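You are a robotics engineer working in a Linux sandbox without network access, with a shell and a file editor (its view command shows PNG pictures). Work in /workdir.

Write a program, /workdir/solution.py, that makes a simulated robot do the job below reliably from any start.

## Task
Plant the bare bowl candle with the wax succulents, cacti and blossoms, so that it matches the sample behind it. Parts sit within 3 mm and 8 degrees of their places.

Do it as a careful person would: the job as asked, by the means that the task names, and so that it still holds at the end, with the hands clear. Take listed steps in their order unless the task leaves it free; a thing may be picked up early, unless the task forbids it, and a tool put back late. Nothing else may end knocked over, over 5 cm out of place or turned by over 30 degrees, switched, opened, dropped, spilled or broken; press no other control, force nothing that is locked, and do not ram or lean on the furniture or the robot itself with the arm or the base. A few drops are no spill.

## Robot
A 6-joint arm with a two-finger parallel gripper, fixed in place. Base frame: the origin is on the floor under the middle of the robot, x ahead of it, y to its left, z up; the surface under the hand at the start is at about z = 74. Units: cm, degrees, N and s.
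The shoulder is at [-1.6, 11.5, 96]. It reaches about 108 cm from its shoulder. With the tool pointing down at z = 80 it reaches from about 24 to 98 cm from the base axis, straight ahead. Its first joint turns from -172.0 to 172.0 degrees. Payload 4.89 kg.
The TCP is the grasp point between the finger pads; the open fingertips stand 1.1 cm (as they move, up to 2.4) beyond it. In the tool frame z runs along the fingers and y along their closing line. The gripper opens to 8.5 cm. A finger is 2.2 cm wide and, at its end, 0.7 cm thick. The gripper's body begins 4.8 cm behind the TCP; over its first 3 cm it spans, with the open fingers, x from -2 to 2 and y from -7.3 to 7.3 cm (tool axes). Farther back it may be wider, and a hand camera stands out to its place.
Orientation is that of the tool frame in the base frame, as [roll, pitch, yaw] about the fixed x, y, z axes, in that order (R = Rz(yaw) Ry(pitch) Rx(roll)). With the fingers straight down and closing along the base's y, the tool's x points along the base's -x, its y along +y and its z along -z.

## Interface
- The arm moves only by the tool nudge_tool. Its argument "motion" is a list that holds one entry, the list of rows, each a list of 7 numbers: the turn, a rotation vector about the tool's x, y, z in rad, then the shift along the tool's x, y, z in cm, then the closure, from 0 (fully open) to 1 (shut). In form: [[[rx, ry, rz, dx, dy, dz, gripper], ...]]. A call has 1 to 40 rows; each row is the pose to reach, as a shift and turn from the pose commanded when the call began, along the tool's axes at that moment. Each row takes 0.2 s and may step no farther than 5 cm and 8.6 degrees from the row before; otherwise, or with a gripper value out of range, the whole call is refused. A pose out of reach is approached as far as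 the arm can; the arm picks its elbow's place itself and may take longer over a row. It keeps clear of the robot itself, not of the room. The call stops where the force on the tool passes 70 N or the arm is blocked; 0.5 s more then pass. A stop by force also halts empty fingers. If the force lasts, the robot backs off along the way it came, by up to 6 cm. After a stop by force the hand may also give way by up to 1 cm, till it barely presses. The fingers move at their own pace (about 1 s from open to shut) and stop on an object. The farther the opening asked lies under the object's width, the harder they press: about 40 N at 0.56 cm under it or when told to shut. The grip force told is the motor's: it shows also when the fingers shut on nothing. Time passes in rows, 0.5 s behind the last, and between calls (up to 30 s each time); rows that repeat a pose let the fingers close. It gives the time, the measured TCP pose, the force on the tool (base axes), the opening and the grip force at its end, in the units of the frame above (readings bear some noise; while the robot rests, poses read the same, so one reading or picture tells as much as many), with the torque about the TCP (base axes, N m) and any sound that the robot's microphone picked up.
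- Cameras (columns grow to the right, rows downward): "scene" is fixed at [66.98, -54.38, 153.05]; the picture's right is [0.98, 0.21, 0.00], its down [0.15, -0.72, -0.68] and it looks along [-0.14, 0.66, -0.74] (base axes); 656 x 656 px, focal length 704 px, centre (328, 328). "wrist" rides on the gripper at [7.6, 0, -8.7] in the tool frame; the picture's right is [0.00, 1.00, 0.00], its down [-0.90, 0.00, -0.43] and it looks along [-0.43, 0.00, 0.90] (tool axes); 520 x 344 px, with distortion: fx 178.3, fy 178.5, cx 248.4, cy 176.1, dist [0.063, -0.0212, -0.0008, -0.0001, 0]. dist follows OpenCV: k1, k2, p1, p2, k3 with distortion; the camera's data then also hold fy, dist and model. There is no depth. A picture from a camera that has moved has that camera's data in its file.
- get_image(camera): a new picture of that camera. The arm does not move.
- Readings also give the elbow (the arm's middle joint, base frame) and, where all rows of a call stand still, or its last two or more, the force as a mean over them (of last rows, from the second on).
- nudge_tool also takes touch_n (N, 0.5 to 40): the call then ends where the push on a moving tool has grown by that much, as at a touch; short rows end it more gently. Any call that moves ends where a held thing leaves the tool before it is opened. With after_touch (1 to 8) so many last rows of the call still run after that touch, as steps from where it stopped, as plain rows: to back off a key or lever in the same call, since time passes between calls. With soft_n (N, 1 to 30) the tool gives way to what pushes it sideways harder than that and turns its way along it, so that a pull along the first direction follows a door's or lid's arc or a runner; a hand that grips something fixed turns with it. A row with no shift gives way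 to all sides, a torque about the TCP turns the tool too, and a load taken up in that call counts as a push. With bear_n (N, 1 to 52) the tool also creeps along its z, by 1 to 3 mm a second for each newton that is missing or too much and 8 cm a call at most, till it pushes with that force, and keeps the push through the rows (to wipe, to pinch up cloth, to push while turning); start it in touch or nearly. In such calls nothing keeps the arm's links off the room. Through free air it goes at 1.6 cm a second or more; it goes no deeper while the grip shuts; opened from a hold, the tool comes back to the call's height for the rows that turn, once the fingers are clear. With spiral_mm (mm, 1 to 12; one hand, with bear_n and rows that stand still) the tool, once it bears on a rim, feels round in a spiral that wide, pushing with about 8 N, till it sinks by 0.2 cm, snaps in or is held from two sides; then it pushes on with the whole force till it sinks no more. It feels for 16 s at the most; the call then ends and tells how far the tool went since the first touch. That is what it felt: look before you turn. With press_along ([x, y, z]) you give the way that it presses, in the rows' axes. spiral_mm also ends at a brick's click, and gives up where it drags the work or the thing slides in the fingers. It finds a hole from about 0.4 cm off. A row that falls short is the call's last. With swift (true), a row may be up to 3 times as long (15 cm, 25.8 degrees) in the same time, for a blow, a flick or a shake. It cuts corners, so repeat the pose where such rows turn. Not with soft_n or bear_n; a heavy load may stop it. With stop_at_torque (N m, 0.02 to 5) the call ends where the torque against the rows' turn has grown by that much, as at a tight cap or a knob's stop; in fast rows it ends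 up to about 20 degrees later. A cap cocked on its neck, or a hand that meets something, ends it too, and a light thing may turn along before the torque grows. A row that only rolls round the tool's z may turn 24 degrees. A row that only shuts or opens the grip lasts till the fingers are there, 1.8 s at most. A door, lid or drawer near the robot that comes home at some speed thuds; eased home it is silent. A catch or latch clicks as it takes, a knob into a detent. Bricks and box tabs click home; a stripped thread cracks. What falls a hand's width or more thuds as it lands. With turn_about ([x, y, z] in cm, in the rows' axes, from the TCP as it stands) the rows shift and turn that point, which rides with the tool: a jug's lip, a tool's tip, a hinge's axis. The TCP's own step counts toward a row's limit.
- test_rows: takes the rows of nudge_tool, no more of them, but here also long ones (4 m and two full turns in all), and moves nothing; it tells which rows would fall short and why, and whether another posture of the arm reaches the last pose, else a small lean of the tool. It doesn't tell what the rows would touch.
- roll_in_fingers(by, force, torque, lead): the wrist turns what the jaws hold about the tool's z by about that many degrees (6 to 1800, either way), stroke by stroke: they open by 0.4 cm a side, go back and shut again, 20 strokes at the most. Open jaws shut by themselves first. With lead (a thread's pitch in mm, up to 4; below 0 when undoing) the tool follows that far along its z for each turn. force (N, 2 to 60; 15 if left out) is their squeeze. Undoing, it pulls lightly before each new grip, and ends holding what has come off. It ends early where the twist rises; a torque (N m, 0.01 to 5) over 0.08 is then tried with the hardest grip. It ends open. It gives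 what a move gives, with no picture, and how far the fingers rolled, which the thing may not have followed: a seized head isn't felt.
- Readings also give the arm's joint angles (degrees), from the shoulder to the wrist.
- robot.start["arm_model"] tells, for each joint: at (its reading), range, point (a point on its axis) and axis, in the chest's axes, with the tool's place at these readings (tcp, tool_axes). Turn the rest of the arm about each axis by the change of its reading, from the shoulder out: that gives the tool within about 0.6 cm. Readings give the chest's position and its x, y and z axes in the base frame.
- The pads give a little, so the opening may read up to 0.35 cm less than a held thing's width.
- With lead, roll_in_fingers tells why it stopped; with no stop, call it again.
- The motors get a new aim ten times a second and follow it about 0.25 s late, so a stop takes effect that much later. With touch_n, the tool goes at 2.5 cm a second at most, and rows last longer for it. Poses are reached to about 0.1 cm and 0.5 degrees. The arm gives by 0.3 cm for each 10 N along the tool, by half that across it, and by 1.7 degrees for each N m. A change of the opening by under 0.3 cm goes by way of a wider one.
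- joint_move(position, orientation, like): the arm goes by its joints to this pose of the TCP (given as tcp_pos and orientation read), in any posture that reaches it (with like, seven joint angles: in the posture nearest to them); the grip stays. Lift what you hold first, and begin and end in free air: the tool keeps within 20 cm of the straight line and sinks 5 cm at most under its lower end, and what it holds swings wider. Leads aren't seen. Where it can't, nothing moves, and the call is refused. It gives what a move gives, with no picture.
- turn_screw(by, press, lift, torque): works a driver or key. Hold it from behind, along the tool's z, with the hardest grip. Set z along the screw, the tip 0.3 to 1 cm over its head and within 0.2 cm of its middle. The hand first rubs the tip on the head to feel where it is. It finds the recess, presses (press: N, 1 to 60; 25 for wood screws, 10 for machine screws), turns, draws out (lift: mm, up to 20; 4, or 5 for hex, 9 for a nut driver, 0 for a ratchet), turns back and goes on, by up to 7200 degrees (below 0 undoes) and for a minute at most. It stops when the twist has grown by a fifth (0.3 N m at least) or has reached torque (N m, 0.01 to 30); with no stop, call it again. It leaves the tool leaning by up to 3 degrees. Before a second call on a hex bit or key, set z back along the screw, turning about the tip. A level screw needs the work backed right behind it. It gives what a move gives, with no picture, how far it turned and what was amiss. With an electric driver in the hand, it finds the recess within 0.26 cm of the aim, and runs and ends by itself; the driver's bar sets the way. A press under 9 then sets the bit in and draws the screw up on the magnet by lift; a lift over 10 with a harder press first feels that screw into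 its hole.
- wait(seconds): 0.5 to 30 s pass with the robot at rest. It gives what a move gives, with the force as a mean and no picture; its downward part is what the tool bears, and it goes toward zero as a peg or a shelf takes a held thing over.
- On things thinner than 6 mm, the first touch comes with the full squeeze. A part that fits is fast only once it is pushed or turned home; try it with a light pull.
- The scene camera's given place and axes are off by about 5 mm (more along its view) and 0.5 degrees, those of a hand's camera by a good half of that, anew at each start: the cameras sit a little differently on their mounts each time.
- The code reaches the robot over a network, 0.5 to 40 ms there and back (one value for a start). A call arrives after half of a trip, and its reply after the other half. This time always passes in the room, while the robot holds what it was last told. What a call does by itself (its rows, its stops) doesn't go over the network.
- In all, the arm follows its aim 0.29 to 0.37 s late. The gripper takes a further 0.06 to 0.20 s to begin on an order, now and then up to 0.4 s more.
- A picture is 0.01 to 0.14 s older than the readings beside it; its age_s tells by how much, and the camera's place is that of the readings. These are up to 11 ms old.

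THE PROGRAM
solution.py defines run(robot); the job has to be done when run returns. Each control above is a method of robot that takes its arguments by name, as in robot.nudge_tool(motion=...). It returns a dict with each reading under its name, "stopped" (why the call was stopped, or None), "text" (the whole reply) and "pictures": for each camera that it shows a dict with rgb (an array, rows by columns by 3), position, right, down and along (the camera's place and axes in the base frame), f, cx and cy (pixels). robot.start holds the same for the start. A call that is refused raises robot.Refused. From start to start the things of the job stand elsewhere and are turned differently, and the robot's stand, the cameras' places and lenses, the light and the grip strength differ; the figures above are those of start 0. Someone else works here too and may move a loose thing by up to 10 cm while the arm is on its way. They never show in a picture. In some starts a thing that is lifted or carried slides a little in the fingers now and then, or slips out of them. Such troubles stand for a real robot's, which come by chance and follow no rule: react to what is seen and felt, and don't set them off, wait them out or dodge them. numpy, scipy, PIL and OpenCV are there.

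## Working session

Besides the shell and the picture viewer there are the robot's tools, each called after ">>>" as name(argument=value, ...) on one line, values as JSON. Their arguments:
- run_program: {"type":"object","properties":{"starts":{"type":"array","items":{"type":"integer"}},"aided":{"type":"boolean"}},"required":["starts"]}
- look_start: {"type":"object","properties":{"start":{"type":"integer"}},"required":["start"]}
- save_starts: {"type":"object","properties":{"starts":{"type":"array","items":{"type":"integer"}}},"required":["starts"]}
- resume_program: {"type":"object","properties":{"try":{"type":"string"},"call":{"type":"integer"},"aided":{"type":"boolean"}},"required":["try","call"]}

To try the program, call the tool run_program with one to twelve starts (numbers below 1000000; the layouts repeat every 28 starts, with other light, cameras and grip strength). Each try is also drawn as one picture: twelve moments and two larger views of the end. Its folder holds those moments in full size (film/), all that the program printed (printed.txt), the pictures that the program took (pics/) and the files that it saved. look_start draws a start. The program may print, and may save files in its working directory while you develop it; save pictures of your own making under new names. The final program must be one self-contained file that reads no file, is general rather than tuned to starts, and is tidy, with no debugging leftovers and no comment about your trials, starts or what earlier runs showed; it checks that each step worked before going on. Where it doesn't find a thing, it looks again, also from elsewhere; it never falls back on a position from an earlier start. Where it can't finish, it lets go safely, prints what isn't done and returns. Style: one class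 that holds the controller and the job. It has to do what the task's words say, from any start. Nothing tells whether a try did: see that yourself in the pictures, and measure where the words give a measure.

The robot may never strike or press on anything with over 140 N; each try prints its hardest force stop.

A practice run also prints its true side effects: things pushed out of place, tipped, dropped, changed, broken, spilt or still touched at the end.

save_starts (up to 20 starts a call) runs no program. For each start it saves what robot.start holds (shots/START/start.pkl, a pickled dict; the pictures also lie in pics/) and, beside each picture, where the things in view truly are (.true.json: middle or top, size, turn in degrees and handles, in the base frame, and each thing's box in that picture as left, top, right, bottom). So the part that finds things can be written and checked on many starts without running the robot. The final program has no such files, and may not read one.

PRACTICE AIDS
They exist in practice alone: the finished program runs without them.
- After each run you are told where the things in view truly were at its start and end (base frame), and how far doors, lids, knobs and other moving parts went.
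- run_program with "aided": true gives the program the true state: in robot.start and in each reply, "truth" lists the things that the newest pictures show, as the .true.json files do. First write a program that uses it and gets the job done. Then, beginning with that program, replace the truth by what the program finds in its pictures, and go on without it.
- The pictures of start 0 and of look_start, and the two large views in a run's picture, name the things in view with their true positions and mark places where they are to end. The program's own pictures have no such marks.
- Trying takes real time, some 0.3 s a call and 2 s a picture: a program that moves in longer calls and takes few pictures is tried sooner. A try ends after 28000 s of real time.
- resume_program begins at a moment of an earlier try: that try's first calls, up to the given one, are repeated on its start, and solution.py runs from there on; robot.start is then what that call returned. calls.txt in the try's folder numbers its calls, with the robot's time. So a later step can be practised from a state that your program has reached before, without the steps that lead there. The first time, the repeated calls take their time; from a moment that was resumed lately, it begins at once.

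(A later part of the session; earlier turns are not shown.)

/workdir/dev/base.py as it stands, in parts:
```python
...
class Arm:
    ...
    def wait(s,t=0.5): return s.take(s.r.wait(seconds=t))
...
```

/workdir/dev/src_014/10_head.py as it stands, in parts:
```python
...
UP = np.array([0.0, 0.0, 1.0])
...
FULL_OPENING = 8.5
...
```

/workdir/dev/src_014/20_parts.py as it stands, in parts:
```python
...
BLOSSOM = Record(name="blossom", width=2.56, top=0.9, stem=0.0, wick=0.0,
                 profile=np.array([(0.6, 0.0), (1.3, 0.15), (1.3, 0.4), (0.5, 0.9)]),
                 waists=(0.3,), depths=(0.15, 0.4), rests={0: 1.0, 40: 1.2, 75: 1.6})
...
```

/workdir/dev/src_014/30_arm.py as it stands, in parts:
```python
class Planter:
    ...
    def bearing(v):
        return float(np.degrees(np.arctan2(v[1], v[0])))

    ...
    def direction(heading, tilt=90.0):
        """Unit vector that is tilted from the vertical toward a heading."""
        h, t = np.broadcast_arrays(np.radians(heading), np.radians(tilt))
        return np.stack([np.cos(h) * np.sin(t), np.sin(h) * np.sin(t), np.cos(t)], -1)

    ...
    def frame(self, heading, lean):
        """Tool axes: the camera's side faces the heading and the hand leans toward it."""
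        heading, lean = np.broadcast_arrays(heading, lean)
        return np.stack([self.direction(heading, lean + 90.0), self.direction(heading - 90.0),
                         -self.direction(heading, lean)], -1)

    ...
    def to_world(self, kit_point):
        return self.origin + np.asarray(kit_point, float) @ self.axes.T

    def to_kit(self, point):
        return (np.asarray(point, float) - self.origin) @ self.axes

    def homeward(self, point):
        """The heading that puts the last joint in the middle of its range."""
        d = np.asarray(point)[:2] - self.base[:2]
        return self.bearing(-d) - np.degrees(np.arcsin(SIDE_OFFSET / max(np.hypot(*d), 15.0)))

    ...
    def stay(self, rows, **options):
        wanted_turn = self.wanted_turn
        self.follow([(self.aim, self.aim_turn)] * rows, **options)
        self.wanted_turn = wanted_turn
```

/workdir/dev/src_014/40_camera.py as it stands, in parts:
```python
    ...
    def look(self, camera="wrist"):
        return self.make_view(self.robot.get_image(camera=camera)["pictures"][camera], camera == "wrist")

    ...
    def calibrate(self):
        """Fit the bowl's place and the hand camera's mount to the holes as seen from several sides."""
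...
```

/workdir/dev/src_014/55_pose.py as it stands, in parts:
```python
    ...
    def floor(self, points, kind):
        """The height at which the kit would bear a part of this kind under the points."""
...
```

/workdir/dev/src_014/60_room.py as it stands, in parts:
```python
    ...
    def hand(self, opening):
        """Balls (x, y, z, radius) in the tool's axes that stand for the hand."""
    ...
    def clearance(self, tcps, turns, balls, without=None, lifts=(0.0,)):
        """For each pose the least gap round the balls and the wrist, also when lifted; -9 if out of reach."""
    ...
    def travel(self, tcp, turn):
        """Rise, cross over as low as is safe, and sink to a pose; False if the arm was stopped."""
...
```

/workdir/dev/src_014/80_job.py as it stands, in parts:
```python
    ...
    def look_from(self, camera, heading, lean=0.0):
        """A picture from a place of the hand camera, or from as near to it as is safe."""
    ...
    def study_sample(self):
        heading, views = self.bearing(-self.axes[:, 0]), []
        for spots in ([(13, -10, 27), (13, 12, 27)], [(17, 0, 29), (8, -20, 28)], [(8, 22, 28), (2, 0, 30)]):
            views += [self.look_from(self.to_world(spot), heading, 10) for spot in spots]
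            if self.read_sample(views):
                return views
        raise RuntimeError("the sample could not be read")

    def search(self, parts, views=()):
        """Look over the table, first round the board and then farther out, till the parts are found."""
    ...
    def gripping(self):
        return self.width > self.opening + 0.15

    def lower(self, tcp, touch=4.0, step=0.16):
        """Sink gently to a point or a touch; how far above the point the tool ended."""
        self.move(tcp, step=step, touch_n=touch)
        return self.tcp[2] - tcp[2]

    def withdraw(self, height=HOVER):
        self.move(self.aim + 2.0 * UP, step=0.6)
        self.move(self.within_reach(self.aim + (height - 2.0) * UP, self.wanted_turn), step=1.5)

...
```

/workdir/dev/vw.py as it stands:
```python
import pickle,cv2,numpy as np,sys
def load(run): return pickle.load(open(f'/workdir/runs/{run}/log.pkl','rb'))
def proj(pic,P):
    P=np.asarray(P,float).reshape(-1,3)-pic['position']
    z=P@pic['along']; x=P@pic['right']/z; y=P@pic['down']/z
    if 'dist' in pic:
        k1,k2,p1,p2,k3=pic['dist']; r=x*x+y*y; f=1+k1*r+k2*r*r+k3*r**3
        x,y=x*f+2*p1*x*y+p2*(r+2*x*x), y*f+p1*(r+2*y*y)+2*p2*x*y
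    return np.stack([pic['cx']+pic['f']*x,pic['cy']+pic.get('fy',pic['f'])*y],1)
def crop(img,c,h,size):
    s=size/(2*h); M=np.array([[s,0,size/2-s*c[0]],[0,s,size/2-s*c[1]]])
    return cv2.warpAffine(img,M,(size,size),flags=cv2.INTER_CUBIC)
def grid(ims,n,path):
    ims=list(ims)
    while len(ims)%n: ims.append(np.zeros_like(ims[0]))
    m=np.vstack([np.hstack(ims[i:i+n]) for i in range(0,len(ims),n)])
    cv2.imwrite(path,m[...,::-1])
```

```bash
cd /workdir && cat src/80_job.py src/99_run.py; cat build.sh; cat dev/logrun.py dev/fault_part.py
```

```text
    # ------------------------------------------------------------------ looking round

    def look_from(self, camera, heading, lean=0.0):
        """A picture from a place of the hand camera, or from as near to it as is safe."""
        self.opening = FULL_OPENING
        turn = self.frame(heading, lean)
        tcps = np.array([self.within_reach(camera + lift * UP - turn @ CAMERA_PLACE, turn) for lift in range(16)])
        gaps = self.clearance(tcps, np.tile(turn, (len(tcps), 1, 1)), self.hand(FULL_OPENING))
        self.travel(tcps[np.minimum(gaps, 2.0).argmax()], turn)
        return self.look()

    def study_sample(self):
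        heading, views = self.bearing(-self.axes[:, 0]), []
        for spots in ([(13, -10, 27), (13, 12, 27)], [(17, 0, 29), (8, -20, 28)], [(8, 22, 28), (2, 0, 30)]):
            views += [self.look_from(self.to_world(spot), heading, 10) for spot in spots]
            if self.read_sample(views):
                return views
        raise RuntimeError("the sample could not be read")

    def search(self, parts, views=()):
        """Look over the table, first round the board and then farther out, till the parts are found."""
        views, heading = list(views), self.bearing(-self.axes[:, 0])
        rounds = ([(3, 12), (3, 32), (-15, 32), (-15, 12), (-15, -12), (-15, -32), (3, -32), (3, -12)],
                  [(12, -24), (8, -44), (-10, -44), (-30, -40), (-30, -20), (-12, 0), (-30, 20), (-30, 40), (-10, 44),
                   (8, 44), (12, 24)])
        for part in parts:
            part.base = None
        for spots in rounds:
            views += [self.look_from(self.to_world([*spot, 22]), heading) for spot in spots]
            for part in sorted(parts, key=lambda part: -part.reach):
                if part.base is None:
                    self.locate(part, views, self.sightings(part, views))
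            if all(part.base is not None for part in parts):
                return

    def observe(self, point, wanted):
        """Look closely at a place from three sides or more and update the parts there; the names of those seen."""
        heading = self.bearing(self.base - point)
        out, side = -self.direction(heading), self.direction(heading + 90)
        if (self.aim - point) @ side < 0:
            side = -side
        views, seen = [], set()
        for offsets in ([(2, 11), (-11, 0), (2, -11)], [(-7, -9), (4, 0), (-7, 9)]):
            views += [self.look_from(point + a * out + b * side + 17.5 * UP, heading) for a, b in offsets]
            for part in sorted(self.parts, key=lambda part: -part.reach):
                points = [p for p in self.sightings(part, views) if np.linalg.norm(p - point) < 13]
                if part.base is not None and np.linalg.norm(self.middle_of(part) - point) < 11:
                    points = [self.middle_of(part)] + [p for p in points if np.linalg.norm(p - self.middle_of(part)) > 2.5]
                if (any(part is other for other in wanted) or not part.done) and self.locate(part, views, points):
                    seen.add(part.name)
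            if all(part.name in seen for part in wanted):
                break
        return seen

    def misfit(self, part, view, shifts=0.0):
        """How badly a picture fits the pose that a part is thought to have, or that pose shifted."""
        normals = self.outline(view, part.colour, self.middle_of(part), part.reach + 0.3 * np.max(shifts))
        slopes = np.degrees(np.arcsin(np.clip(normals @ part.axis, -1, 1)))
        misses = (part.base + shifts - view.place) @ normals.T + np.interp(slopes, np.arange(-90, 91, 15), part.outline)
        return np.log1p((misses / 0.15) ** 2).sum(-1) / max(len(normals), 1) + 9 * (len(normals) < 5)

    def await_rest(self, part):
        """Wait as long as the hand camera shows a part rolling."""
        before = None
        for _ in range(24):
            view = self.look()
            rays = np.array([blob.ray for blob in self.blobs(view, part.colour)]).reshape(-1, 3)
            if not len(rays):
                return
            ray = rays[self.off_ray(view, rays, self.middle_of(part)).argmin()]
            if before is not None and np.linalg.norm(ray - before) < 0.005:
                return
            before = ray
            self.robot.wait(seconds=5.0)

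    def hole_near(self, view, point):
        """The mouth of the hole that a picture shows near a point, or None."""
        spots = self.dark_spots(view)
        if len(spots):
            mouths = self.on_level(view, spots, point[2] - 0.05) + 0.05 * UP
            nearest = mouths[np.linalg.norm(mouths - point, axis=1).argmin()]
            if np.linalg.norm(nearest - point) < 0.8:
                return nearest
        return None

    def track_bowl(self):
        """Look whether the bowl has been moved; its holes tell while most of them are bare."""
        heading = self.bearing(self.axes[:, 0]) + self.bowl_twist
        view = self.look_from(self.to_world([-8, 0, 24]), heading + 180)
        found = self.match_holes(view, self.origin[2])
        if found:
            self.bowl_shift = found.middle - self.origin
            self.bowl_twist += (found.heading - heading + 22.5) % 45 - 22.5

    # ------------------------------------------------------------------ handling

    def gripping(self):
        return self.width > self.opening + 0.15

    def lower(self, tcp, touch=4.0, step=0.16):
        """Sink gently to a point or a touch; how far above the point the tool ended."""
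        self.move(tcp, step=step, touch_n=touch)
        return self.tcp[2] - tcp[2]

    def withdraw(self, height=HOVER):
        self.move(self.aim + 2.0 * UP, step=0.6)
        self.move(self.within_reach(self.aim + (height - 2.0) * UP, self.wanted_turn), step=1.5)

    def let_go(self, rows=2):
        """Open the fingers a little, keep them there for some rows to steady the part, and rise."""
        self.opening = min(max(self.width, self.opening) + 2 * FINGER_ROOM, FULL_OPENING)
        self.stay(rows)
        self.held = None
        self.withdraw(HOVER + 1.5)

    def pick(self, part, hold):
        """Grip and lift a part; False if it was not as it had been seen or did not come along."""
        kind = part.kind
        wide = self.hand(kind.width + 2.4)
        roomy = part.doubts and self.clearance(hold.tcp[None], hold.turn[None], wide, part, (0, 1.2, 2.6))[0] > 0.2
        self.opening = kind.width + (2.4 if roomy else 2 * FINGER_ROOM)
        if not self.travel(hold.tcp + HOVER * UP, hold.turn):
            return False
        if self.misfit(part, self.look()) > 1.3 and part.doubts < 2:
            part.doubts += 1
            self.await_rest(part)
            return False
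        if self.lower(hold.tcp + 1.0 * UP, 6.0, 0.45) < 0.4 and self.lower(hold.tcp, 5.0, 0.25) < 0.35:
            self.opening = kind.width - SQUEEZE
            self.stay(3)
            if self.gripping():
                waist = (part.base + hold.height * part.axis - self.tcp) @ self.turn * [1, 0, 1]
                axis = self.unit(part.axis @ self.turn * [1, 0, 1])
                self.held = Record(part=part, hold=hold, base=waist - hold.height * axis, axis=axis)
                part.done, part.doubts, part.missed = False, 0, []
                self.withdraw()
                return True
        part.missed.append(hold.turn)
        self.let_go()
        return False

    def follow_hand(self):
        """Give the held part the pose that it has in the hand."""
        part = self.held.part
        part.base, part.axis = self.tcp + self.turn @ self.held.base, self.turn @ self.held.axis

    def check_grip(self, view):
        """Allow for a slide of the held part across the line of sight; False if it sits quite otherwise."""
        self.follow_hand()
        sight = self.unit((self.middle_of(self.held.part) - view.place) @ self.turn)
        slides = np.outer(np.arange(-1.2, 1.21, 0.03), np.cross([0, 1, 0], sight))
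        misfits = self.misfit(self.held.part, view, slides @ self.turn.T)
        slide = slides[misfits.argmin()]
        if misfits.min() > 1.5 or np.linalg.norm(slide) > 0.95:
            return False
        if np.linalg.norm(slide) > 0.22:
            self.held.base = self.held.base + slide
        return True

    def insert(self, tcp):
        """Put the held part's stem into the hole under it; if it meets the rim, push and then feel round."""
        self.lower(tcp + (STEM + 0.8) * UP, 5.0, 0.45)
        first = self.lower(tcp - 0.9 * UP) - 0.9
        down = list(map(float, -UP @ self.aim_turn))
        for rows, search in ((6, {}), (2, {"spiral_mm": 6})):
            if self.gripping() and self.tcp[2] - tcp[2] > max(0.5, first - 0.65):
                self.stay(rows, bear_n=9, press_along=down, **search)
        return -0.75 < self.tcp[2] - tcp[2] <= max(0.5, first - 0.65)

    def thread(self, tcp):
        """Slip the held blossom over the wick under it, trying again close by if it meets the tip."""
        above = tcp + (WICK + 0.6) * UP
        self.lower(above, 5.0, 0.45)
        offsets = np.vstack([np.zeros(3), 0.2 * self.direction(np.arange(0, 360, 60)),
                             0.42 * self.direction(np.arange(15, 360, 30))])
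        for offset in offsets:
            self.move(above + offset, step=0.4)
            if self.lower(tcp + offset - 0.1 * UP, 3.0, 0.14) < 0.8 or not self.gripping():
                return True
        return False

    def put(self, plan):
        """Carry the held part to its place and let go; False if it was lost or did not go in."""
        held = self.held
        axis = plan.turn @ held.axis if plan.place == "table" else UP
        base = plan.waist - plan.hold.height * axis
        if not (self.gripping() and self.travel(base - plan.turn @ held.base + (HOVER + 1.5) * UP, plan.turn)):
            return False
        view = self.look()
        known = self.check_grip(view)
        if plan.place != "table" and held.part.kind.stem:
            mouth = self.hole_near(view, base)
            if mouth is not None:
                self.bowl_shift = self.bowl_shift + (mouth - base) * (plan.place == "seat")
                base = mouth
        tcp = base - plan.turn @ held.base
        if plan.place == "table":
            self.lower(tcp + (1.0 if known else 3.5) * UP, 5.0, 0.45)
            self.lower(tcp - 2.0 * UP, 3.0, 0.1)
        elif not (known and (self.insert(tcp) if held.part.kind.stem else self.thread(tcp))):
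            return False
        if not self.gripping():
            return False
        held.part.base, held.part.axis = base, axis
        self.let_go(14 if plan.place == "table" else 2)
        return True

    def rid_hand(self):
        """After a failed move: lay the part on the table if it is still held, and note where to look for it."""
        part = self.held.part
        if self.gripping():
            self.withdraw(3.0)
            plan = self.plan(part)
            if plan and self.put(plan):
                return
        if self.gripping():
            self.lower(self.aim - 25 * UP, 3.0, 0.25)
        self.follow_hand()
        part.base = np.r_[part.base[:2], self.floor(part.base, part.kind) + 1.0]
        self.let_go()
        self.robot.wait(seconds=5.0)

    def carry(self, part, plan):
        """Make a planned move and see how it went."""
        if not (plan and self.pick(part, plan.hold)):
            return
        if not self.put(plan):
            unseated = plan.place == "seat" and part.kind.stem and self.gripping()
            self.rid_hand()
            if unseated:
                self.track_bowl()
        elif plan.place == "seat":
            part.done = self.misfit(part, self.look()) < 1.3

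    # ------------------------------------------------------------------ the job

    @staticmethod
    def ready(part):
        return part.carrier is None or part.carrier.done

    def uncovered(self, parts):
        """Those of the parts that wear no blossom."""
        return [part for part in parts if not any(other.done and other.carrier is part for other in self.parts)]

    def in_place(self, part):
        """A part that stands upright at the right level over its hole or wick sits in it."""
        if part.base is None or part.axis[2] < 1 or not self.ready(part):
            return False
        offset = part.base - self.seat(part)
        return np.hypot(*offset[:2]) < 0.7 and abs(offset[2]) < 0.5

    def find(self, part):
        """Look closely at a part; if it is not where it was, search for it first."""
        for _ in range(2):
            if part.base is not None and part.name in self.observe(self.middle_of(part), [part]):
                return True
            self.search([part])
            if part.base is None:
                break
        return False

    def inspect(self, parts):
        """Check that planted parts sit in their places."""
        seen = self.observe(np.mean([self.middle_of(part) for part in parts], axis=0), parts)
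        for part in parts:
            part.done = part.name in seen and self.in_place(part)
        return all(part.done for part in parts)

    def advance(self, part):
        """Bring a part one move nearer to its place, after clearing away what hems it in."""
        part.moves += 1
        if part.carrier and not self.in_place(part) and not self.inspect([part.carrier]):
            return
        for cleared in range(5):
            if not self.find(part):
                return
            part.done = self.in_place(part)
            if part.done:
                return
            plan = self.plan(part)
            other = self.blocker(part, plan) if cleared < 4 else None
            if other is None:
                break
            other.moves += 1
            in_turn = not other.done and self.ready(other) and other.kind.wick == part.kind.wick \
                and other.kind.stem == part.kind.stem
            if self.find(other):
                self.carry(other, self.plan(other, aside=not in_turn))
        self.carry(part, plan)

    def work(self):
        views = self.calibrate()
        views += self.study_sample()
        self.search(self.parts, views)
        for _ in range(3):
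            for _ in range(2):
                if missing := [part for part in self.parts if part.base is None]:
                    self.search(missing)
            while waiting := [part for part in self.parts if not part.done and part.base is not None
                              and part.moves < MOST_MOVES and self.ready(part)]:
                self.advance(waiting[0])
            if planted := self.uncovered([part for part in self.parts if part.done]):
                self.inspect(planted)
            if all(part.done for part in self.parts):
                return

    def finish(self):
        """Leave the hand empty and clear of everything."""
        if self.held:
            self.rid_hand()
        if self.sample:
            self.look_from(self.to_world([-24, 0, 32]), self.bearing(-self.axes[:, 0]))

    def run(self):
        for step in (self.work, self.finish):
            try:
                step()
            except (RuntimeError, self.robot.Refused) as error:
                print(f"Stopped: {error}")
        undone = [part.name for part in self.parts if not part.done]
        print("Not planted: " + ", ".join(undone) if undone else "All parts are planted as in the sample.")


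def run(robot):
    Planter(robot).run()
#!/bin/bash
cd /workdir
tails=""; for t in "$@"; do tails="$tails dev/$t.py"; done
if [ -n "$1" ]; then cat $(ls src/*.py | grep -v 99_) $tails > solution.py; else cat src/*.py > solution.py; fi
cat $(ls src/*.py | grep -v 99_) > dev/core.py
python3 -c "import ast;ast.parse(open('solution.py').read())"


import pickle, time, traceback
class Spy:
    """Passes calls on, keeps the truth and logs stops."""
    def __init__(self, robot):
        self.r = robot; self.start = robot.start; self.Refused = robot.Refused; self.truth = {}; self.n = 0; self.t = 0; self.f = open('log.txt', 'w'); self.trace = []
    def log(self, *a):
        print('%4d %5.0f' % (self.n, self.t), *a, file=self.f, flush=True)
    def __getattr__(self, name):
        def call(**kw):
            r = getattr(self.r, name)(**kw); self.n += 1; self.t = r.get('time', self.t)
            for t in r.get('truth', []): self.truth[t['name'].replace(' wax', '')] = t
            if r.get('stopped') and not ('as much as was asked' in r['stopped'] or 'it sank' in r['stopped']): self.log('   stopped:', r['stopped'][:200])
            if 'spiral_mm' in kw or 'sound' in r['text'].lower() or 'heard' in r['text'].lower(): self.log('   text:', ' | '.join(l for l in r['text'].split('\n') if not l.startswith(('time', 'tcp', 'orient', 'contact', 'ft_', 'grip', 'joint', 'elbow', 'chest', 'mean')))[:130])
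            if 'tcp_pos' in r: self.trace.append(dict(n=self.n, t=self.t, tcp=r['tcp_pos'], ori=r['orientation'], w=r['grip_width'], g=r['gripper_force'], f=r['contact_force'], stopped=r['stopped'], truth=dict(self.truth), kw={k: v for k, v in kw.items() if k != 'motion'}))
            return r
        return call

def r2(v): return np.round(v, 2).tolist()
class Dev(Planter):
    views = []
    def L(self, *a): self.robot.log(*a)
    def err(self, p):
        t = self.robot.truth.get(p.name)
        if not t or p.base is None: return ''
        return 'err %s true tilt %s' % (r2(p.base + p.axis * (t['size'][2] / 2 - p.kind.stem) - t['centre']), t['tilt'])
    def inhand(self):
        if not self.held: return ''
        p = self.held.part; t = self.robot.truth.get(p.name)
        if not t: return 'w %.2f' % self.width
        return 'w %.2f inhand %s tilt %s' % (self.width, r2((np.array(t['centre']) - self.tcp) @ self.turn - self.held.base - self.held.axis * (t['size'][2] / 2 - p.kind.stem)), t['tilt'])
    def look(self, camera='wrist'):
        v = super().look(camera); v.n = self.robot.n
        self.views.append({k: x for k, x in vars(v).items() if k != 'blobs'} | dict(held=self.held and dict(name=self.held.part.name, base=self.held.base, axis=self.held.axis), truth=dict(self.robot.truth)))
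        return v
    def search(self, parts, views=()):
        self.L('SEARCH', [p.name for p in parts] if len(parts) < 11 else 'all'); super().search(parts, views)
        for p in parts:
            if p.base is None: self.L('  NOT FOUND', p.name)
    def observe(self, point, wanted):
        ok = super().observe(point, wanted)
        for p in wanted:
          if len(wanted) < 2 or p.name not in ok or not self.in_place(p): self.L('seen' if p.name in ok else 'UNSEEN', p.name, p.base is not None and r2(self.to_kit(p.base)), 'tilt %.0f' % self.tilt_of(p.axis), self.err(p))
        return ok
    def misfit(self, part, view, shifts=0.0):
        m = super().misfit(part, view, shifts); np.ndim(m) == 0 and m > 1.2 and self.L('  misfit %.2f' % m); self.lastm = m; return m
    def hole_near(self, view, point):
        m = super().hole_near(view, point); self.L('  hole', None if m is None else r2(m - point)); return m
    def check_grip(self, view):
        before = self.inhand(); b = self.held.base; ok = super().check_grip(view)
        self.L('  grip' if ok else '  GRIP BAD', 'SLID' if self.held.base is not b else '', 'u %.2f cost %.2f' % (-1.2 + .03 * self.lastm.argmin(), self.lastm.min()), before); return ok
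    def pick(self, part, hold):
        ok = super().pick(part, hold); self.L('  pick' if ok else '  PICK FAILED', 'lean', hold.lean, 'gap %.2f skew %.0f' % (hold.gap, hold.skew), self.inhand()); return ok
    def put(self, plan):
        part = self.held.part; self.arm_fault(part, plan)
        ok = super().put(plan); self.L('  put' if ok else '  PUT FAILED', plan.place, 'lean %.0f gap %.2f' % (self.attitude(plan.turn)[1], plan.gap), 'tilt %.0f' % self.tilt_of(part.axis), self.err(part)); return ok
    def lower(self, tcp, *a):
        h = super().lower(tcp, *a)
        if h > .3: self.L('    touch at %.2f' % h, a, 'xy', r2((self.tcp - tcp)[:2]), self.inhand())
        return h
    def blocker(self, part, plan):
        t = time.process_time(); o = super().blocker(part, plan)
        if o or not plan or plan.gap < .1: self.L('  BLOCKER', o and o.name, 'plan', plan and (plan.place, round(plan.gap, 2)), 'cpu %.0f' % (time.process_time() - t))
        return o
    def await_rest(self, part):
        t = self.robot.t; super().await_rest(part); self.L('  AWAITED %.0f' % (self.robot.t - t))
    def track_bowl(self):
        super().track_bowl(); self.L('  BOWL', r2(self.bowl_shift), round(self.bowl_twist, 1))
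    def arm_fault(self, part, plan): pass

def run(robot):
    spy = Spy(robot); s = globals().get('Faulty', Dev)(spy)
    try:
        s.run()
    except Exception:
        spy.log(traceback.format_exc()); print(traceback.format_exc()[-300:])
    for v in s.views: v['rgb'] = cv2.imencode('.webp', v['rgb'], [cv2.IMWRITE_WEBP_QUALITY, 101])[1] if len(s.views) < 150 else cv2.imencode('.jpg', v['rgb'], [cv2.IMWRITE_JPEG_QUALITY, 98, cv2.IMWRITE_JPEG_SAMPLING_FACTOR, cv2.IMWRITE_JPEG_SAMPLING_FACTOR_444])[1]
    pickle.dump(dict(views=s.views, trace=spy.trace, truth=spy.truth, origin=s.origin, axes=s.axes, fix=s.camera_fix, gains=s.gains, sample=s.sample and vars(s.sample)), open('log.pkl', 'wb'))

class Faulty(Dev):
    """Drops parts and misjudges their place in the hand now and then, to practise the recovery."""
    DROP, SLIDE = 0.2, 0.3
    fault = None; drops = 0
    def arm_fault(self, part, plan):
        if not hasattr(self, 'rng'): self.rng = np.random.default_rng(int(self.robot.start['pictures']['wrist']['rgb'].sum()))
        r = self.rng.random()
        if r < self.DROP * (2 if part.kind is BLOSSOM else 1) and self.drops < 4: self.fault = self.rng.uniform(0.1, 1.25); self.drops += 1
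        elif r > 1 - self.SLIDE:
            a = self.rng.uniform(0, 6.28); d = self.rng.uniform(0.3, 0.7) * np.array([np.cos(a), 0, np.sin(a)])
            self.held.base = self.held.base + d; self.L('  FAULT slide', r2(-d))
    def follow(self, poses, **options):
        if self.fault is None or not self.held: return super().follow(poses, **options)
        k = max(1, int(min(self.fault, 1) * len(poses))); self.fault = None
        super().follow(poses[:k]); o = self.opening
        self.L('  FAULT drop', self.held.part.name, r2(self.to_kit(self.tcp)))
        self.opening = self.width + 0.35; self.stay(2); self.opening = o; self.stay(2)
        return False
```

```bash
cd /workdir && ls . start0 start0/pics dev shots | head -120; cat shots/0/pics/*scene*.true.json 2>/dev/null | head -c 2500; ls runs/014_start217 runs/014_start217/pics | head -30; cat dev/rl.py
```

```text
.:
build.sh
dev
mont.py
pics
runs
shots
solution.py
src
start0
tab.py
tab2.py

dev:
D2.pkl
base.py
collect.py
core.py
ds.py
fault_part.py
good_011.py
logrun.py
near.py
rl.py
slides.py
solution_014.py
src_011
src_014
t_find.py
t_hand.py
t_plan.py
t_pose.py
tr.py
vw.py
x1.py

shots:
0
1
10
11
12
13
14
15
16
17
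18
19
2
20
21
22
23
24
25
26
27
3
4
5
6
7
8
9

start0:
pics

start0/pics:
000_scene.json
000_scene.png
000_wrist.json
000_wrist.png
{"time_s": 0.0, "things": [{"name": "green wax succulent", "centre": [63.3, -13.0, 77.1], "size": [3.6, 3.6, 3.5], "yaw": -90.0, "tilt": 0, "foot_top_z": [75.3, 78.8], "box": [349, 492, 384, 522]}, {"name": "purple wax succulent", "centre": [63.3, 21.0, 77.0], "size": [3.6, 3.6, 3.5], "yaw": -90.0, "tilt": 0, "foot_top_z": [75.3, 78.8], "box": [391, 299, 417, 318]}, {"name": "teal wax succulent", "centre": [63.3, -22.0, 77.0], "size": [3.6, 3.6, 3.4], "yaw": -90.0, "tilt": 0, "foot_top_z": [75.3, 78.7], "box": [334, 564, 370, 597]}, {"name": "pink wax ball cactus", "centre": [47.2, 4.9, 77.0], "size": [3.7, 3.7, 6.0], "yaw": -30.0, "tilt": 0, "foot_top_z": [74.0, 80.0], "box": [261, 360, 289, 391]}, {"name": "yellow wax succulent", "centre": [55.3, 21.0, 77.0], "size": [3.6, 3.6, 3.4], "yaw": -90.0, "tilt": 0, "foot_top_z": [75.3, 78.7], "box": [338, 291, 365, 311]}, {"name": "orange wax ball cactus", "centre": [43.5, -20.6, 75.6], "size": [3.7, 3.7, 6.0], "yaw": -35.0, "tilt": 112, "foot_top_z": [72.4, 78.8], "box": [167, 524, 211, 558]}, {"name": "red wax succulent", "centre": [67.0, 24.5, 76.7], "size": [3.6, 3.6, 3.6], "yaw": -22.0, "tilt": 180, "foot_top_z": [74.9, 78.5], "box": [418, 291, 443, 313]}, {"name": "blue wax succulent", "centre": [53.1, -11.1, 76.2], "size": [3.6, 3.6, 3.5], "yaw": 13.0, "tilt": 50, "foot_top_z": [73.1, 79.3], "box": [271, 468, 300, 496]}, {"name": "green wax column cactus", "centre": [79.6, 28.9, 78.6], "size": [3.0, 3.0, 9.2], "yaw": -75.0, "tilt": 0, "foot_top_z": [74.0, 83.2], "box": [503, 261, 529, 305]}, {"name": "pink wax blossom", "centre": [71.3, 21.0, 76.7], "size": [2.6, 2.6, 0.9], "yaw": -90.0, "tilt":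 0, "foot_top_z": [76.3, 77.2], "box": [447, 313, 466, 327]}, {"name": "white wax blossom", "centre": [55.3, -22.0, 76.7], "size": [2.6, 2.6, 0.9], "yaw": -90.0, "tilt": 0, "foot_top_z": [76.3, 77.2], "box": [271, 557, 295, 580]}]}runs/014_start217:
calls.txt
film
film.png
pics
printed.txt
solution.py

runs/014_start217/pics:
000_scene.json
000_scene.png
000_wrist.json
000_wrist.png
001_scene.json
001_scene.png
003_wrist.json
003_wrist.png
005_wrist.json
005_wrist.png
008_wrist.json
008_wrist.png
010_wrist.json
010_wrist.png
013_wrist.json
013_wrist.png
015_wrist.json
015_wrist.png
018_wrist.json
018_wrist.png
020_wrist.json
import sys,pickle; sys.path.insert(0,'/workdir/dev')
from core import *
from vw import crop,grid
class R: pass
def load(run):
    k=int(run.split('start')[1]); r=R(); r.start=pickle.load(open(f'/workdir/shots/{k%28}/start.pkl','rb')); s=Planter(r)
    d=pickle.load(open(f'/workdir/runs/{run}/log.pkl','rb'))
    s.origin,s.axes,s.camera_fix,s.gains=d['origin'],d['axes'],d['fix'],d['gains']; s.sample=d['sample'] and Record(**d['sample'])
    V=[Record(**v,blobs={}) for v in d['views']]
    for v in V:
        v.labels=v.paleness=None
        if v.rgb.ndim<3: v.rgb=cv2.imdecode(v.rgb,1)
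        if v.on_hand: s.fix_view(v,s.camera_fix)
    return s,V,d
def part(s,n): return [p for p in s.parts if p.name.startswith(n)][0]
def near(V,n0,n1): return [v for v in V if n0<=v.n<=n1]
def zoom(s,v,c,half=6,size=300): return crop(v.rgb,s.project(v,c),178*half/max((c-v.place)@v.axes[:,2],5),size)
```

View /workdir/start0/pics/000_scene.png

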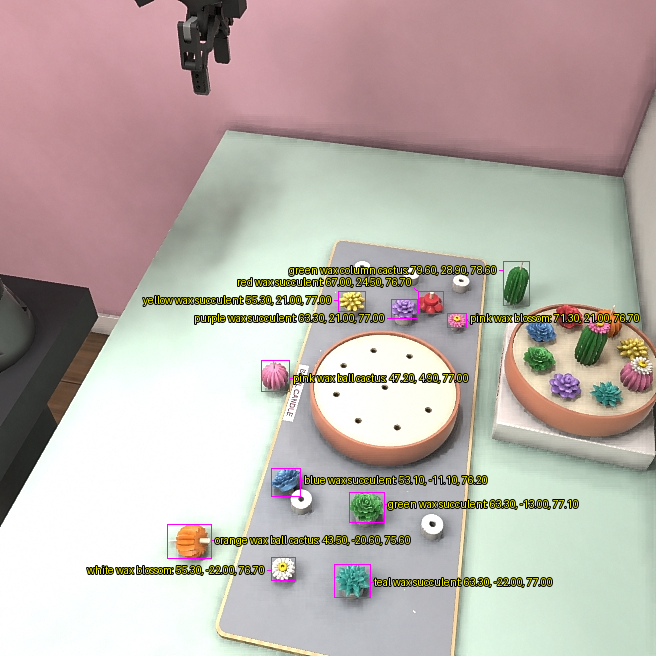

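```bash
cd /workdir && head -20 runs/014_start221/calls.txt | cut -c1-260; grep -c . runs/014_start221/calls.txt; for r in runs/014_*; do echo $r $(grep -ci 'left the\|leaves\|slip' $r/calls.txt); done; cat dev/tr.py dev/slides.py
```

```text
1 0.0 s get_image
2 2.8 s nudge_tool
3 2.8 s get_image
4 6.1 s nudge_tool
5 6.1 s get_image
6 9.1 s nudge_tool
7 9.1 s get_image
8 12.8 s nudge_tool
9 12.8 s get_image
10 15.7 s nudge_tool
11 15.8 s get_image
12 19.3 s nudge_tool
13 19.3 s get_image
14 21.7 s nudge_tool
15 21.7 s get_image
16 24.6 s nudge_tool
17 24.6 s get_image
18 27.3 s nudge_tool
19 27.3 s get_image
20 29.6 s nudge_tool
320
runs/014_start199 0
runs/014_start200 0
runs/014_start202 0
runs/014_start210 0
runs/014_start214 0
runs/014_start215 0
runs/014_start216 0
runs/014_start217 0
runs/014_start218 0
runs/014_start220 0
runs/014_start221 0
runs/014_start223 0
import sys,pickle,numpy as np
run,n0,n1=sys.argv[1],int(sys.argv[2]),int(sys.argv[3]); name=sys.argv[4] if len(sys.argv)>4 else None
d=pickle.load(open(f'/workdir/runs/{run}/log.pkl','rb'))
for t in d['trace']:
    if n0<=t['n']<=n1:
        tr=[v for k,v in t['truth'].items() if name and k.startswith(name)]
        print(t['n'],round(t['t'],1),np.round((np.array(t['tcp'])-d['origin'])@d['axes'],2),np.round(t['ori']),'w',t['w'],'g',t['g'],'f',np.round(np.array(t['f'])@d['axes'],1),(t['stopped'] or '')[:40],t['kw'],tr and (np.round((np.array(tr[0]['centre'])-d['origin'])@d['axes'],1),tr[0]['tilt']))
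"""changes of a held part's place in the tool frame, and moves of parts that nothing touched"""
import sys,pickle,glob,numpy as np
from scipy.spatial.transform import Rotation as Ro
for f in sorted(sum([glob.glob(f'/workdir/runs/{a}*/log.pkl') for a in sys.argv[1:]],[])):
    d=pickle.load(open(f,'rb')); T=d['trace']; out=[]; carries=0
    for a,b in zip(T,T[1:]):
        Ra,Rb=[Ro.from_euler('xyz',t['ori'],degrees=True).as_matrix() for t in (a,b)]
        for k,v in b['truth'].items():
            if k not in a['truth']: continue
            u=a['truth'][k]; pa=(np.array(u['centre'])-a['tcp'])@Ra; pb=(np.array(v['centre'])-b['tcp'])@Rb
            held=a['g']>3 and np.linalg.norm(pa-[0,0,1.3])<2.6 and 'bowl' not in k
            if held and (b['g']>3 or 'left the tool' in (b['stopped'] or '')):
                if np.linalg.norm(pb-pa)>0.27: out.append(f"  {b['n']} slide {k} {np.round(pb-pa,2)} tilt {u['tilt']}>{v['tilt']} w {a['w']}>{b['w']} g {a['g']} {list(b['kw'])} {(b['stopped'] or '')[17:45]}")
            elif not held and np.linalg.norm(np.subtract(v['centre'],u['centre']))>1.2 and np.linalg.norm(pa)>4:
                out.append(f"  {b['n']} t{b['t']:.0f} moved {k} {np.round(np.subtract(v['centre'],u['centre']),1)} tilt {u['tilt']}>{v['tilt']} dist {np.linalg.norm(pa):.0f}>{np.linalg.norm(pb):.0f}")
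    print(f.split('/')[-2]); out and print('\n'.join(out[:14]))
```

```bash
cd /workdir && for r in runs/013_*; do echo == $r; grep -A7 'FAULT drop.*blossom' $r/log.txt | cut -c1-150 | head -24; done; cat dev/vw.py
```

```text
== runs/013_start116
 247   410   FAULT drop pink blossom [8.55, 17.13, 14.89]
 248   412    text: heard: thud
 249   413   PUT FAILED seat lean -0 gap 0.59 tilt 0 err [0.6, -1.85, 1.46] true tilt 180
 259   431 seen green column cactus [-0.01, -0.0, 0.0] tilt 0 err [0.04, -0.0, 0.01] true tilt 0
 265   439 seen pink blossom [8.06, 18.93, -4.3] tilt 0 err [0.13, 0.03, 0.06] true tilt 180
 272   452   pick lean 0.0 gap 0.15 skew 0 w 2.52 inhand [0.04, -0.0, 0.05] tilt 179
 272   452   FAULT slide [-0.14, -0.0, -0.59]
 274   455   grip SLID u -0.39 cost 0.51 w 2.52 inhand [-0.01, 0.02, -0.57] tilt 178
== runs/013_start130
== runs/013_start131
== runs/013_start133
 337   538   FAULT drop white blossom [1.67, -10.41, 11.68]
 339   541   PUT FAILED seat lean -0 gap 0.38 tilt 0 err [-13.81, -10.11, 0.65] true tilt 68
 349   558 seen pink ball cactus [6.08, -2.62, 0.0] tilt 0 err [-0.04, -0.09, 0.0] true tilt 0
 355   564 seen white blossom [6.12, -16.03, -3.56] tilt 0 err [-0.17, -0.1, -0.01] true tilt 68
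 363   578   PICK FAILED lean 0.0 gap 0.64 skew 0 
 369   585 seen pink ball cactus [6.1, -2.63, 0.0] tilt 0 err [-0.03, -0.1, 0.0] true tilt 0
 375   592 seen white blossom [5.62, -16.36, -3.79] tilt 0 err [-0.16, -0.13, -0.23] true tilt 90
 383   605   PICK FAILED lean 0.0 gap 0.41 skew 0 
== runs/013_start134
== runs/013_start136
== runs/013_start137
 304   493   FAULT drop white blossom [6.16, -2.59, 11.68]
 306   496   PUT FAILED seat lean -0 gap 0.38 tilt 0 err [-12.91, -20.68, -3.56] true tilt 136
 316   513 seen pink ball cactus [6.11, -2.65, 0.0] tilt 0 err [0.04, -0.04, -0.01] true tilt 0
 328   525 UNSEEN white blossom [6.13, -2.6, 4.0] tilt 0 err [0.66, 2.72, 3.34] true tilt 136
 328   525 SEARCH ['white blossom']
 366   569   NOT FOUND white blossom
 378   583 SEARCH ['white blossom']
 416   627   NOT FOUND white blossom
== runs/013_start139
 371   632   FAULT drop pink blossom [-0.22, 0.05, 14.82]
 373   635   PUT FAILED seat lean -0 gap 0.59 tilt 0 err [8.55, 17.05, -9.14] true tilt 0
 389   659 UNSEEN green column cactus [-0.03, -0.0, 0.0] tilt 0 err [-0.01, 0.0, 0.01] true tilt 0
 395   665 seen green column cactus [-0.01, -0.01, 0.0] tilt 0 err [0.0, -0.0, 0.01] true tilt 0
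 401   671 seen pink blossom [0.03, -0.05, 6.2] tilt 0 err [0.05, -0.04, -0.04] true tilt 0
 407   678 seen pink ball cactus [6.13, -2.64, 0.0] tilt 0 err [0.05, -0.12, 0.01] true tilt 0
 413   685 seen white blossom [-7.52, -25.99, -2.9] tilt 0 err [0.02, 0.0, 0.06] true tilt 0
 420   697   pick lean 0.0 gap 0.97 skew 0 w 2.35 inhand [0.13, 0.02, -0.02] tilt 1
 421   699   FAULT drop white blossom [-7.53, -26.08, 11.83]
 423   702   PUT FAILED seat lean -0 gap 0.38 tilt 0 err [0.02, 0.0, 0.06] true tilt 0
 433   720 seen pink ball cactus [6.13, -2.64, 0.0] tilt 0 err [0.05, -0.13, 0.01] true tilt 0
 439   728 seen white blossom [-7.48, -25.95, -2.9] tilt 0 err [0.07, 0.05, 0.06] true tilt 0
 446   740   pick lean 0.0 gap 0.93 skew 0 w 2.48 inhand [-0.03, -0.04, -0.03] tilt 1
 448   744   grip  u -0.03 cost 0.21 w 2.48 inhand [0.0, -0.01, 0.0] tilt 1
 454   756   put seat lean -0 gap 0.38 tilt 0 err [0.05, -0.03, -0.04] true tilt 0
import pickle,cv2,numpy as np,sys
def load(run): return pickle.load(open(f'/workdir/runs/{run}/log.pkl','rb'))
def proj(pic,P):
    P=np.asarray(P,float).reshape(-1,3)-pic['position']
    z=P@pic['along']; x=P@pic['right']/z; y=P@pic['down']/z
    if 'dist' in pic:
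        k1,k2,p1,p2,k3=pic['dist']; r=x*x+y*y; f=1+k1*r+k2*r*r+k3*r**3
        x,y=x*f+2*p1*x*y+p2*(r+2*x*x), y*f+p1*(r+2*y*y)+2*p2*x*y
    return np.stack([pic['cx']+pic['f']*x,pic['cy']+pic.get('fy',pic['f'])*y],1)
def crop(img,c,h,size):
    s=size/(2*h); M=np.array([[s,0,size/2-s*c[0]],[0,s,size/2-s*c[1]]])
    return cv2.warpAffine(img,M,(size,size),flags=cv2.INTER_CUBIC)
def grid(ims,n,path):
    ims=list(ims)
    while len(ims)%n: ims.append(np.zeros_like(ims[0]))
    m=np.vstack([np.hstack(ims[i:i+n]) for i in range(0,len(ims),n)])
    cv2.imwrite(path,m[...,::-1])
```

```bash
cd /workdir && cat > dev/drop_blossoms.py <<'E'

class Faulty(Dev):
    """Data: drop the blossoms again and again, and look at them."""
    def work(self):
        views = self.calibrate(); views += self.study_sample(); self.search(self.parts, views)
        rng = np.random.default_rng(int(self.robot.start['pictures']['wrist']['rgb'].sum()))
        self.cases = []
        for k in range(9):
            p = self.parts[-1 if k % 3 else -2]
            c = np.array(self.robot.truth[p.name]['centre'], float); p.base = None
            fl = float(self.floor(c, BLOSSOM))
            if self.to_kit(c)[2] < -8: continue
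            tcp = np.r_[c[:2], max(fl + 0.15, min(c[2] - 0.5, fl + 1.5)) + 2.4]
            self.opening = 4.2
            hs = self.homeward(tcp) + np.arange(-90, 90, 15.); turns = self.frame(hs, 0)
            g = self.clearance(np.tile(tcp, (len(hs), 1)), turns, self.hand(4.2), None, (0.3, 2, 5)); turn = turns[(np.minimum(g, .4) + rng.random(len(g)) * .02).argmax()]
            if g.max() < -0.1: self.L('no room', p.name); continue
            self.travel(tcp + 5 * UP, turn); self.lower(tcp, 5, .4)
            self.opening = 0.5; self.stay(4); self.withdraw()
            ok = self.gripping()
            if ok:
                spot = [rng.uniform(-12, 10), rng.uniform(-26, 26)] if k % 4 else [rng.uniform(-6, 6), rng.uniform(-6, 6)]
                if k % 4 == 3: spot = [rng.uniform(-25, -15), rng.uniform(-26, 26)]
                at = self.to_world([*spot, rng.uniform(6, 13)])
                self.travel(at, self.frame(self.homeward(at), rng.uniform(-25, 25)))
            self.opening = FULL_OPENING; self.stay(3); self.robot.wait(seconds=4.0)
            self.look_from(self.to_world([-8, 0, 30]), self.bearing(-self.axes[:, 0])); self.look('scene')
            c = np.array(self.robot.truth[p.name]['centre'], float)
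            if self.to_kit(c)[2] < -8: continue
            n0 = len(self.views); point = c + np.r_[rng.normal(0, 2, 2), 0]
            heading = self.bearing(self.base - point); out, side = -self.direction(heading), self.direction(heading + 90)
            for a, b in [(2, 11), (-11, 0), (2, -11)]: self.look_from(point + a * out + b * side + 17.5 * UP, heading)
            kit = self.to_kit(c)
            spots = sorted([(3, 12), (3, 32), (-15, 32), (-15, 12), (-15, -12), (-15, -32), (3, -32), (3, -12)], key=lambda s: np.hypot(s[0] - kit[0], s[1] - kit[1]))[:3]
            for s in spots: self.look_from(self.to_world([*s, 22]), self.bearing(-self.axes[:, 0]))
            t = self.robot.truth[p.name]
            self.L('CASE', p.name, n0, ok, r2(self.to_kit(t['centre'])), t['tilt'])
    def run(self):
        self.work()
E
./build.sh logrun drop_blossoms
```

```text
(no output)
```

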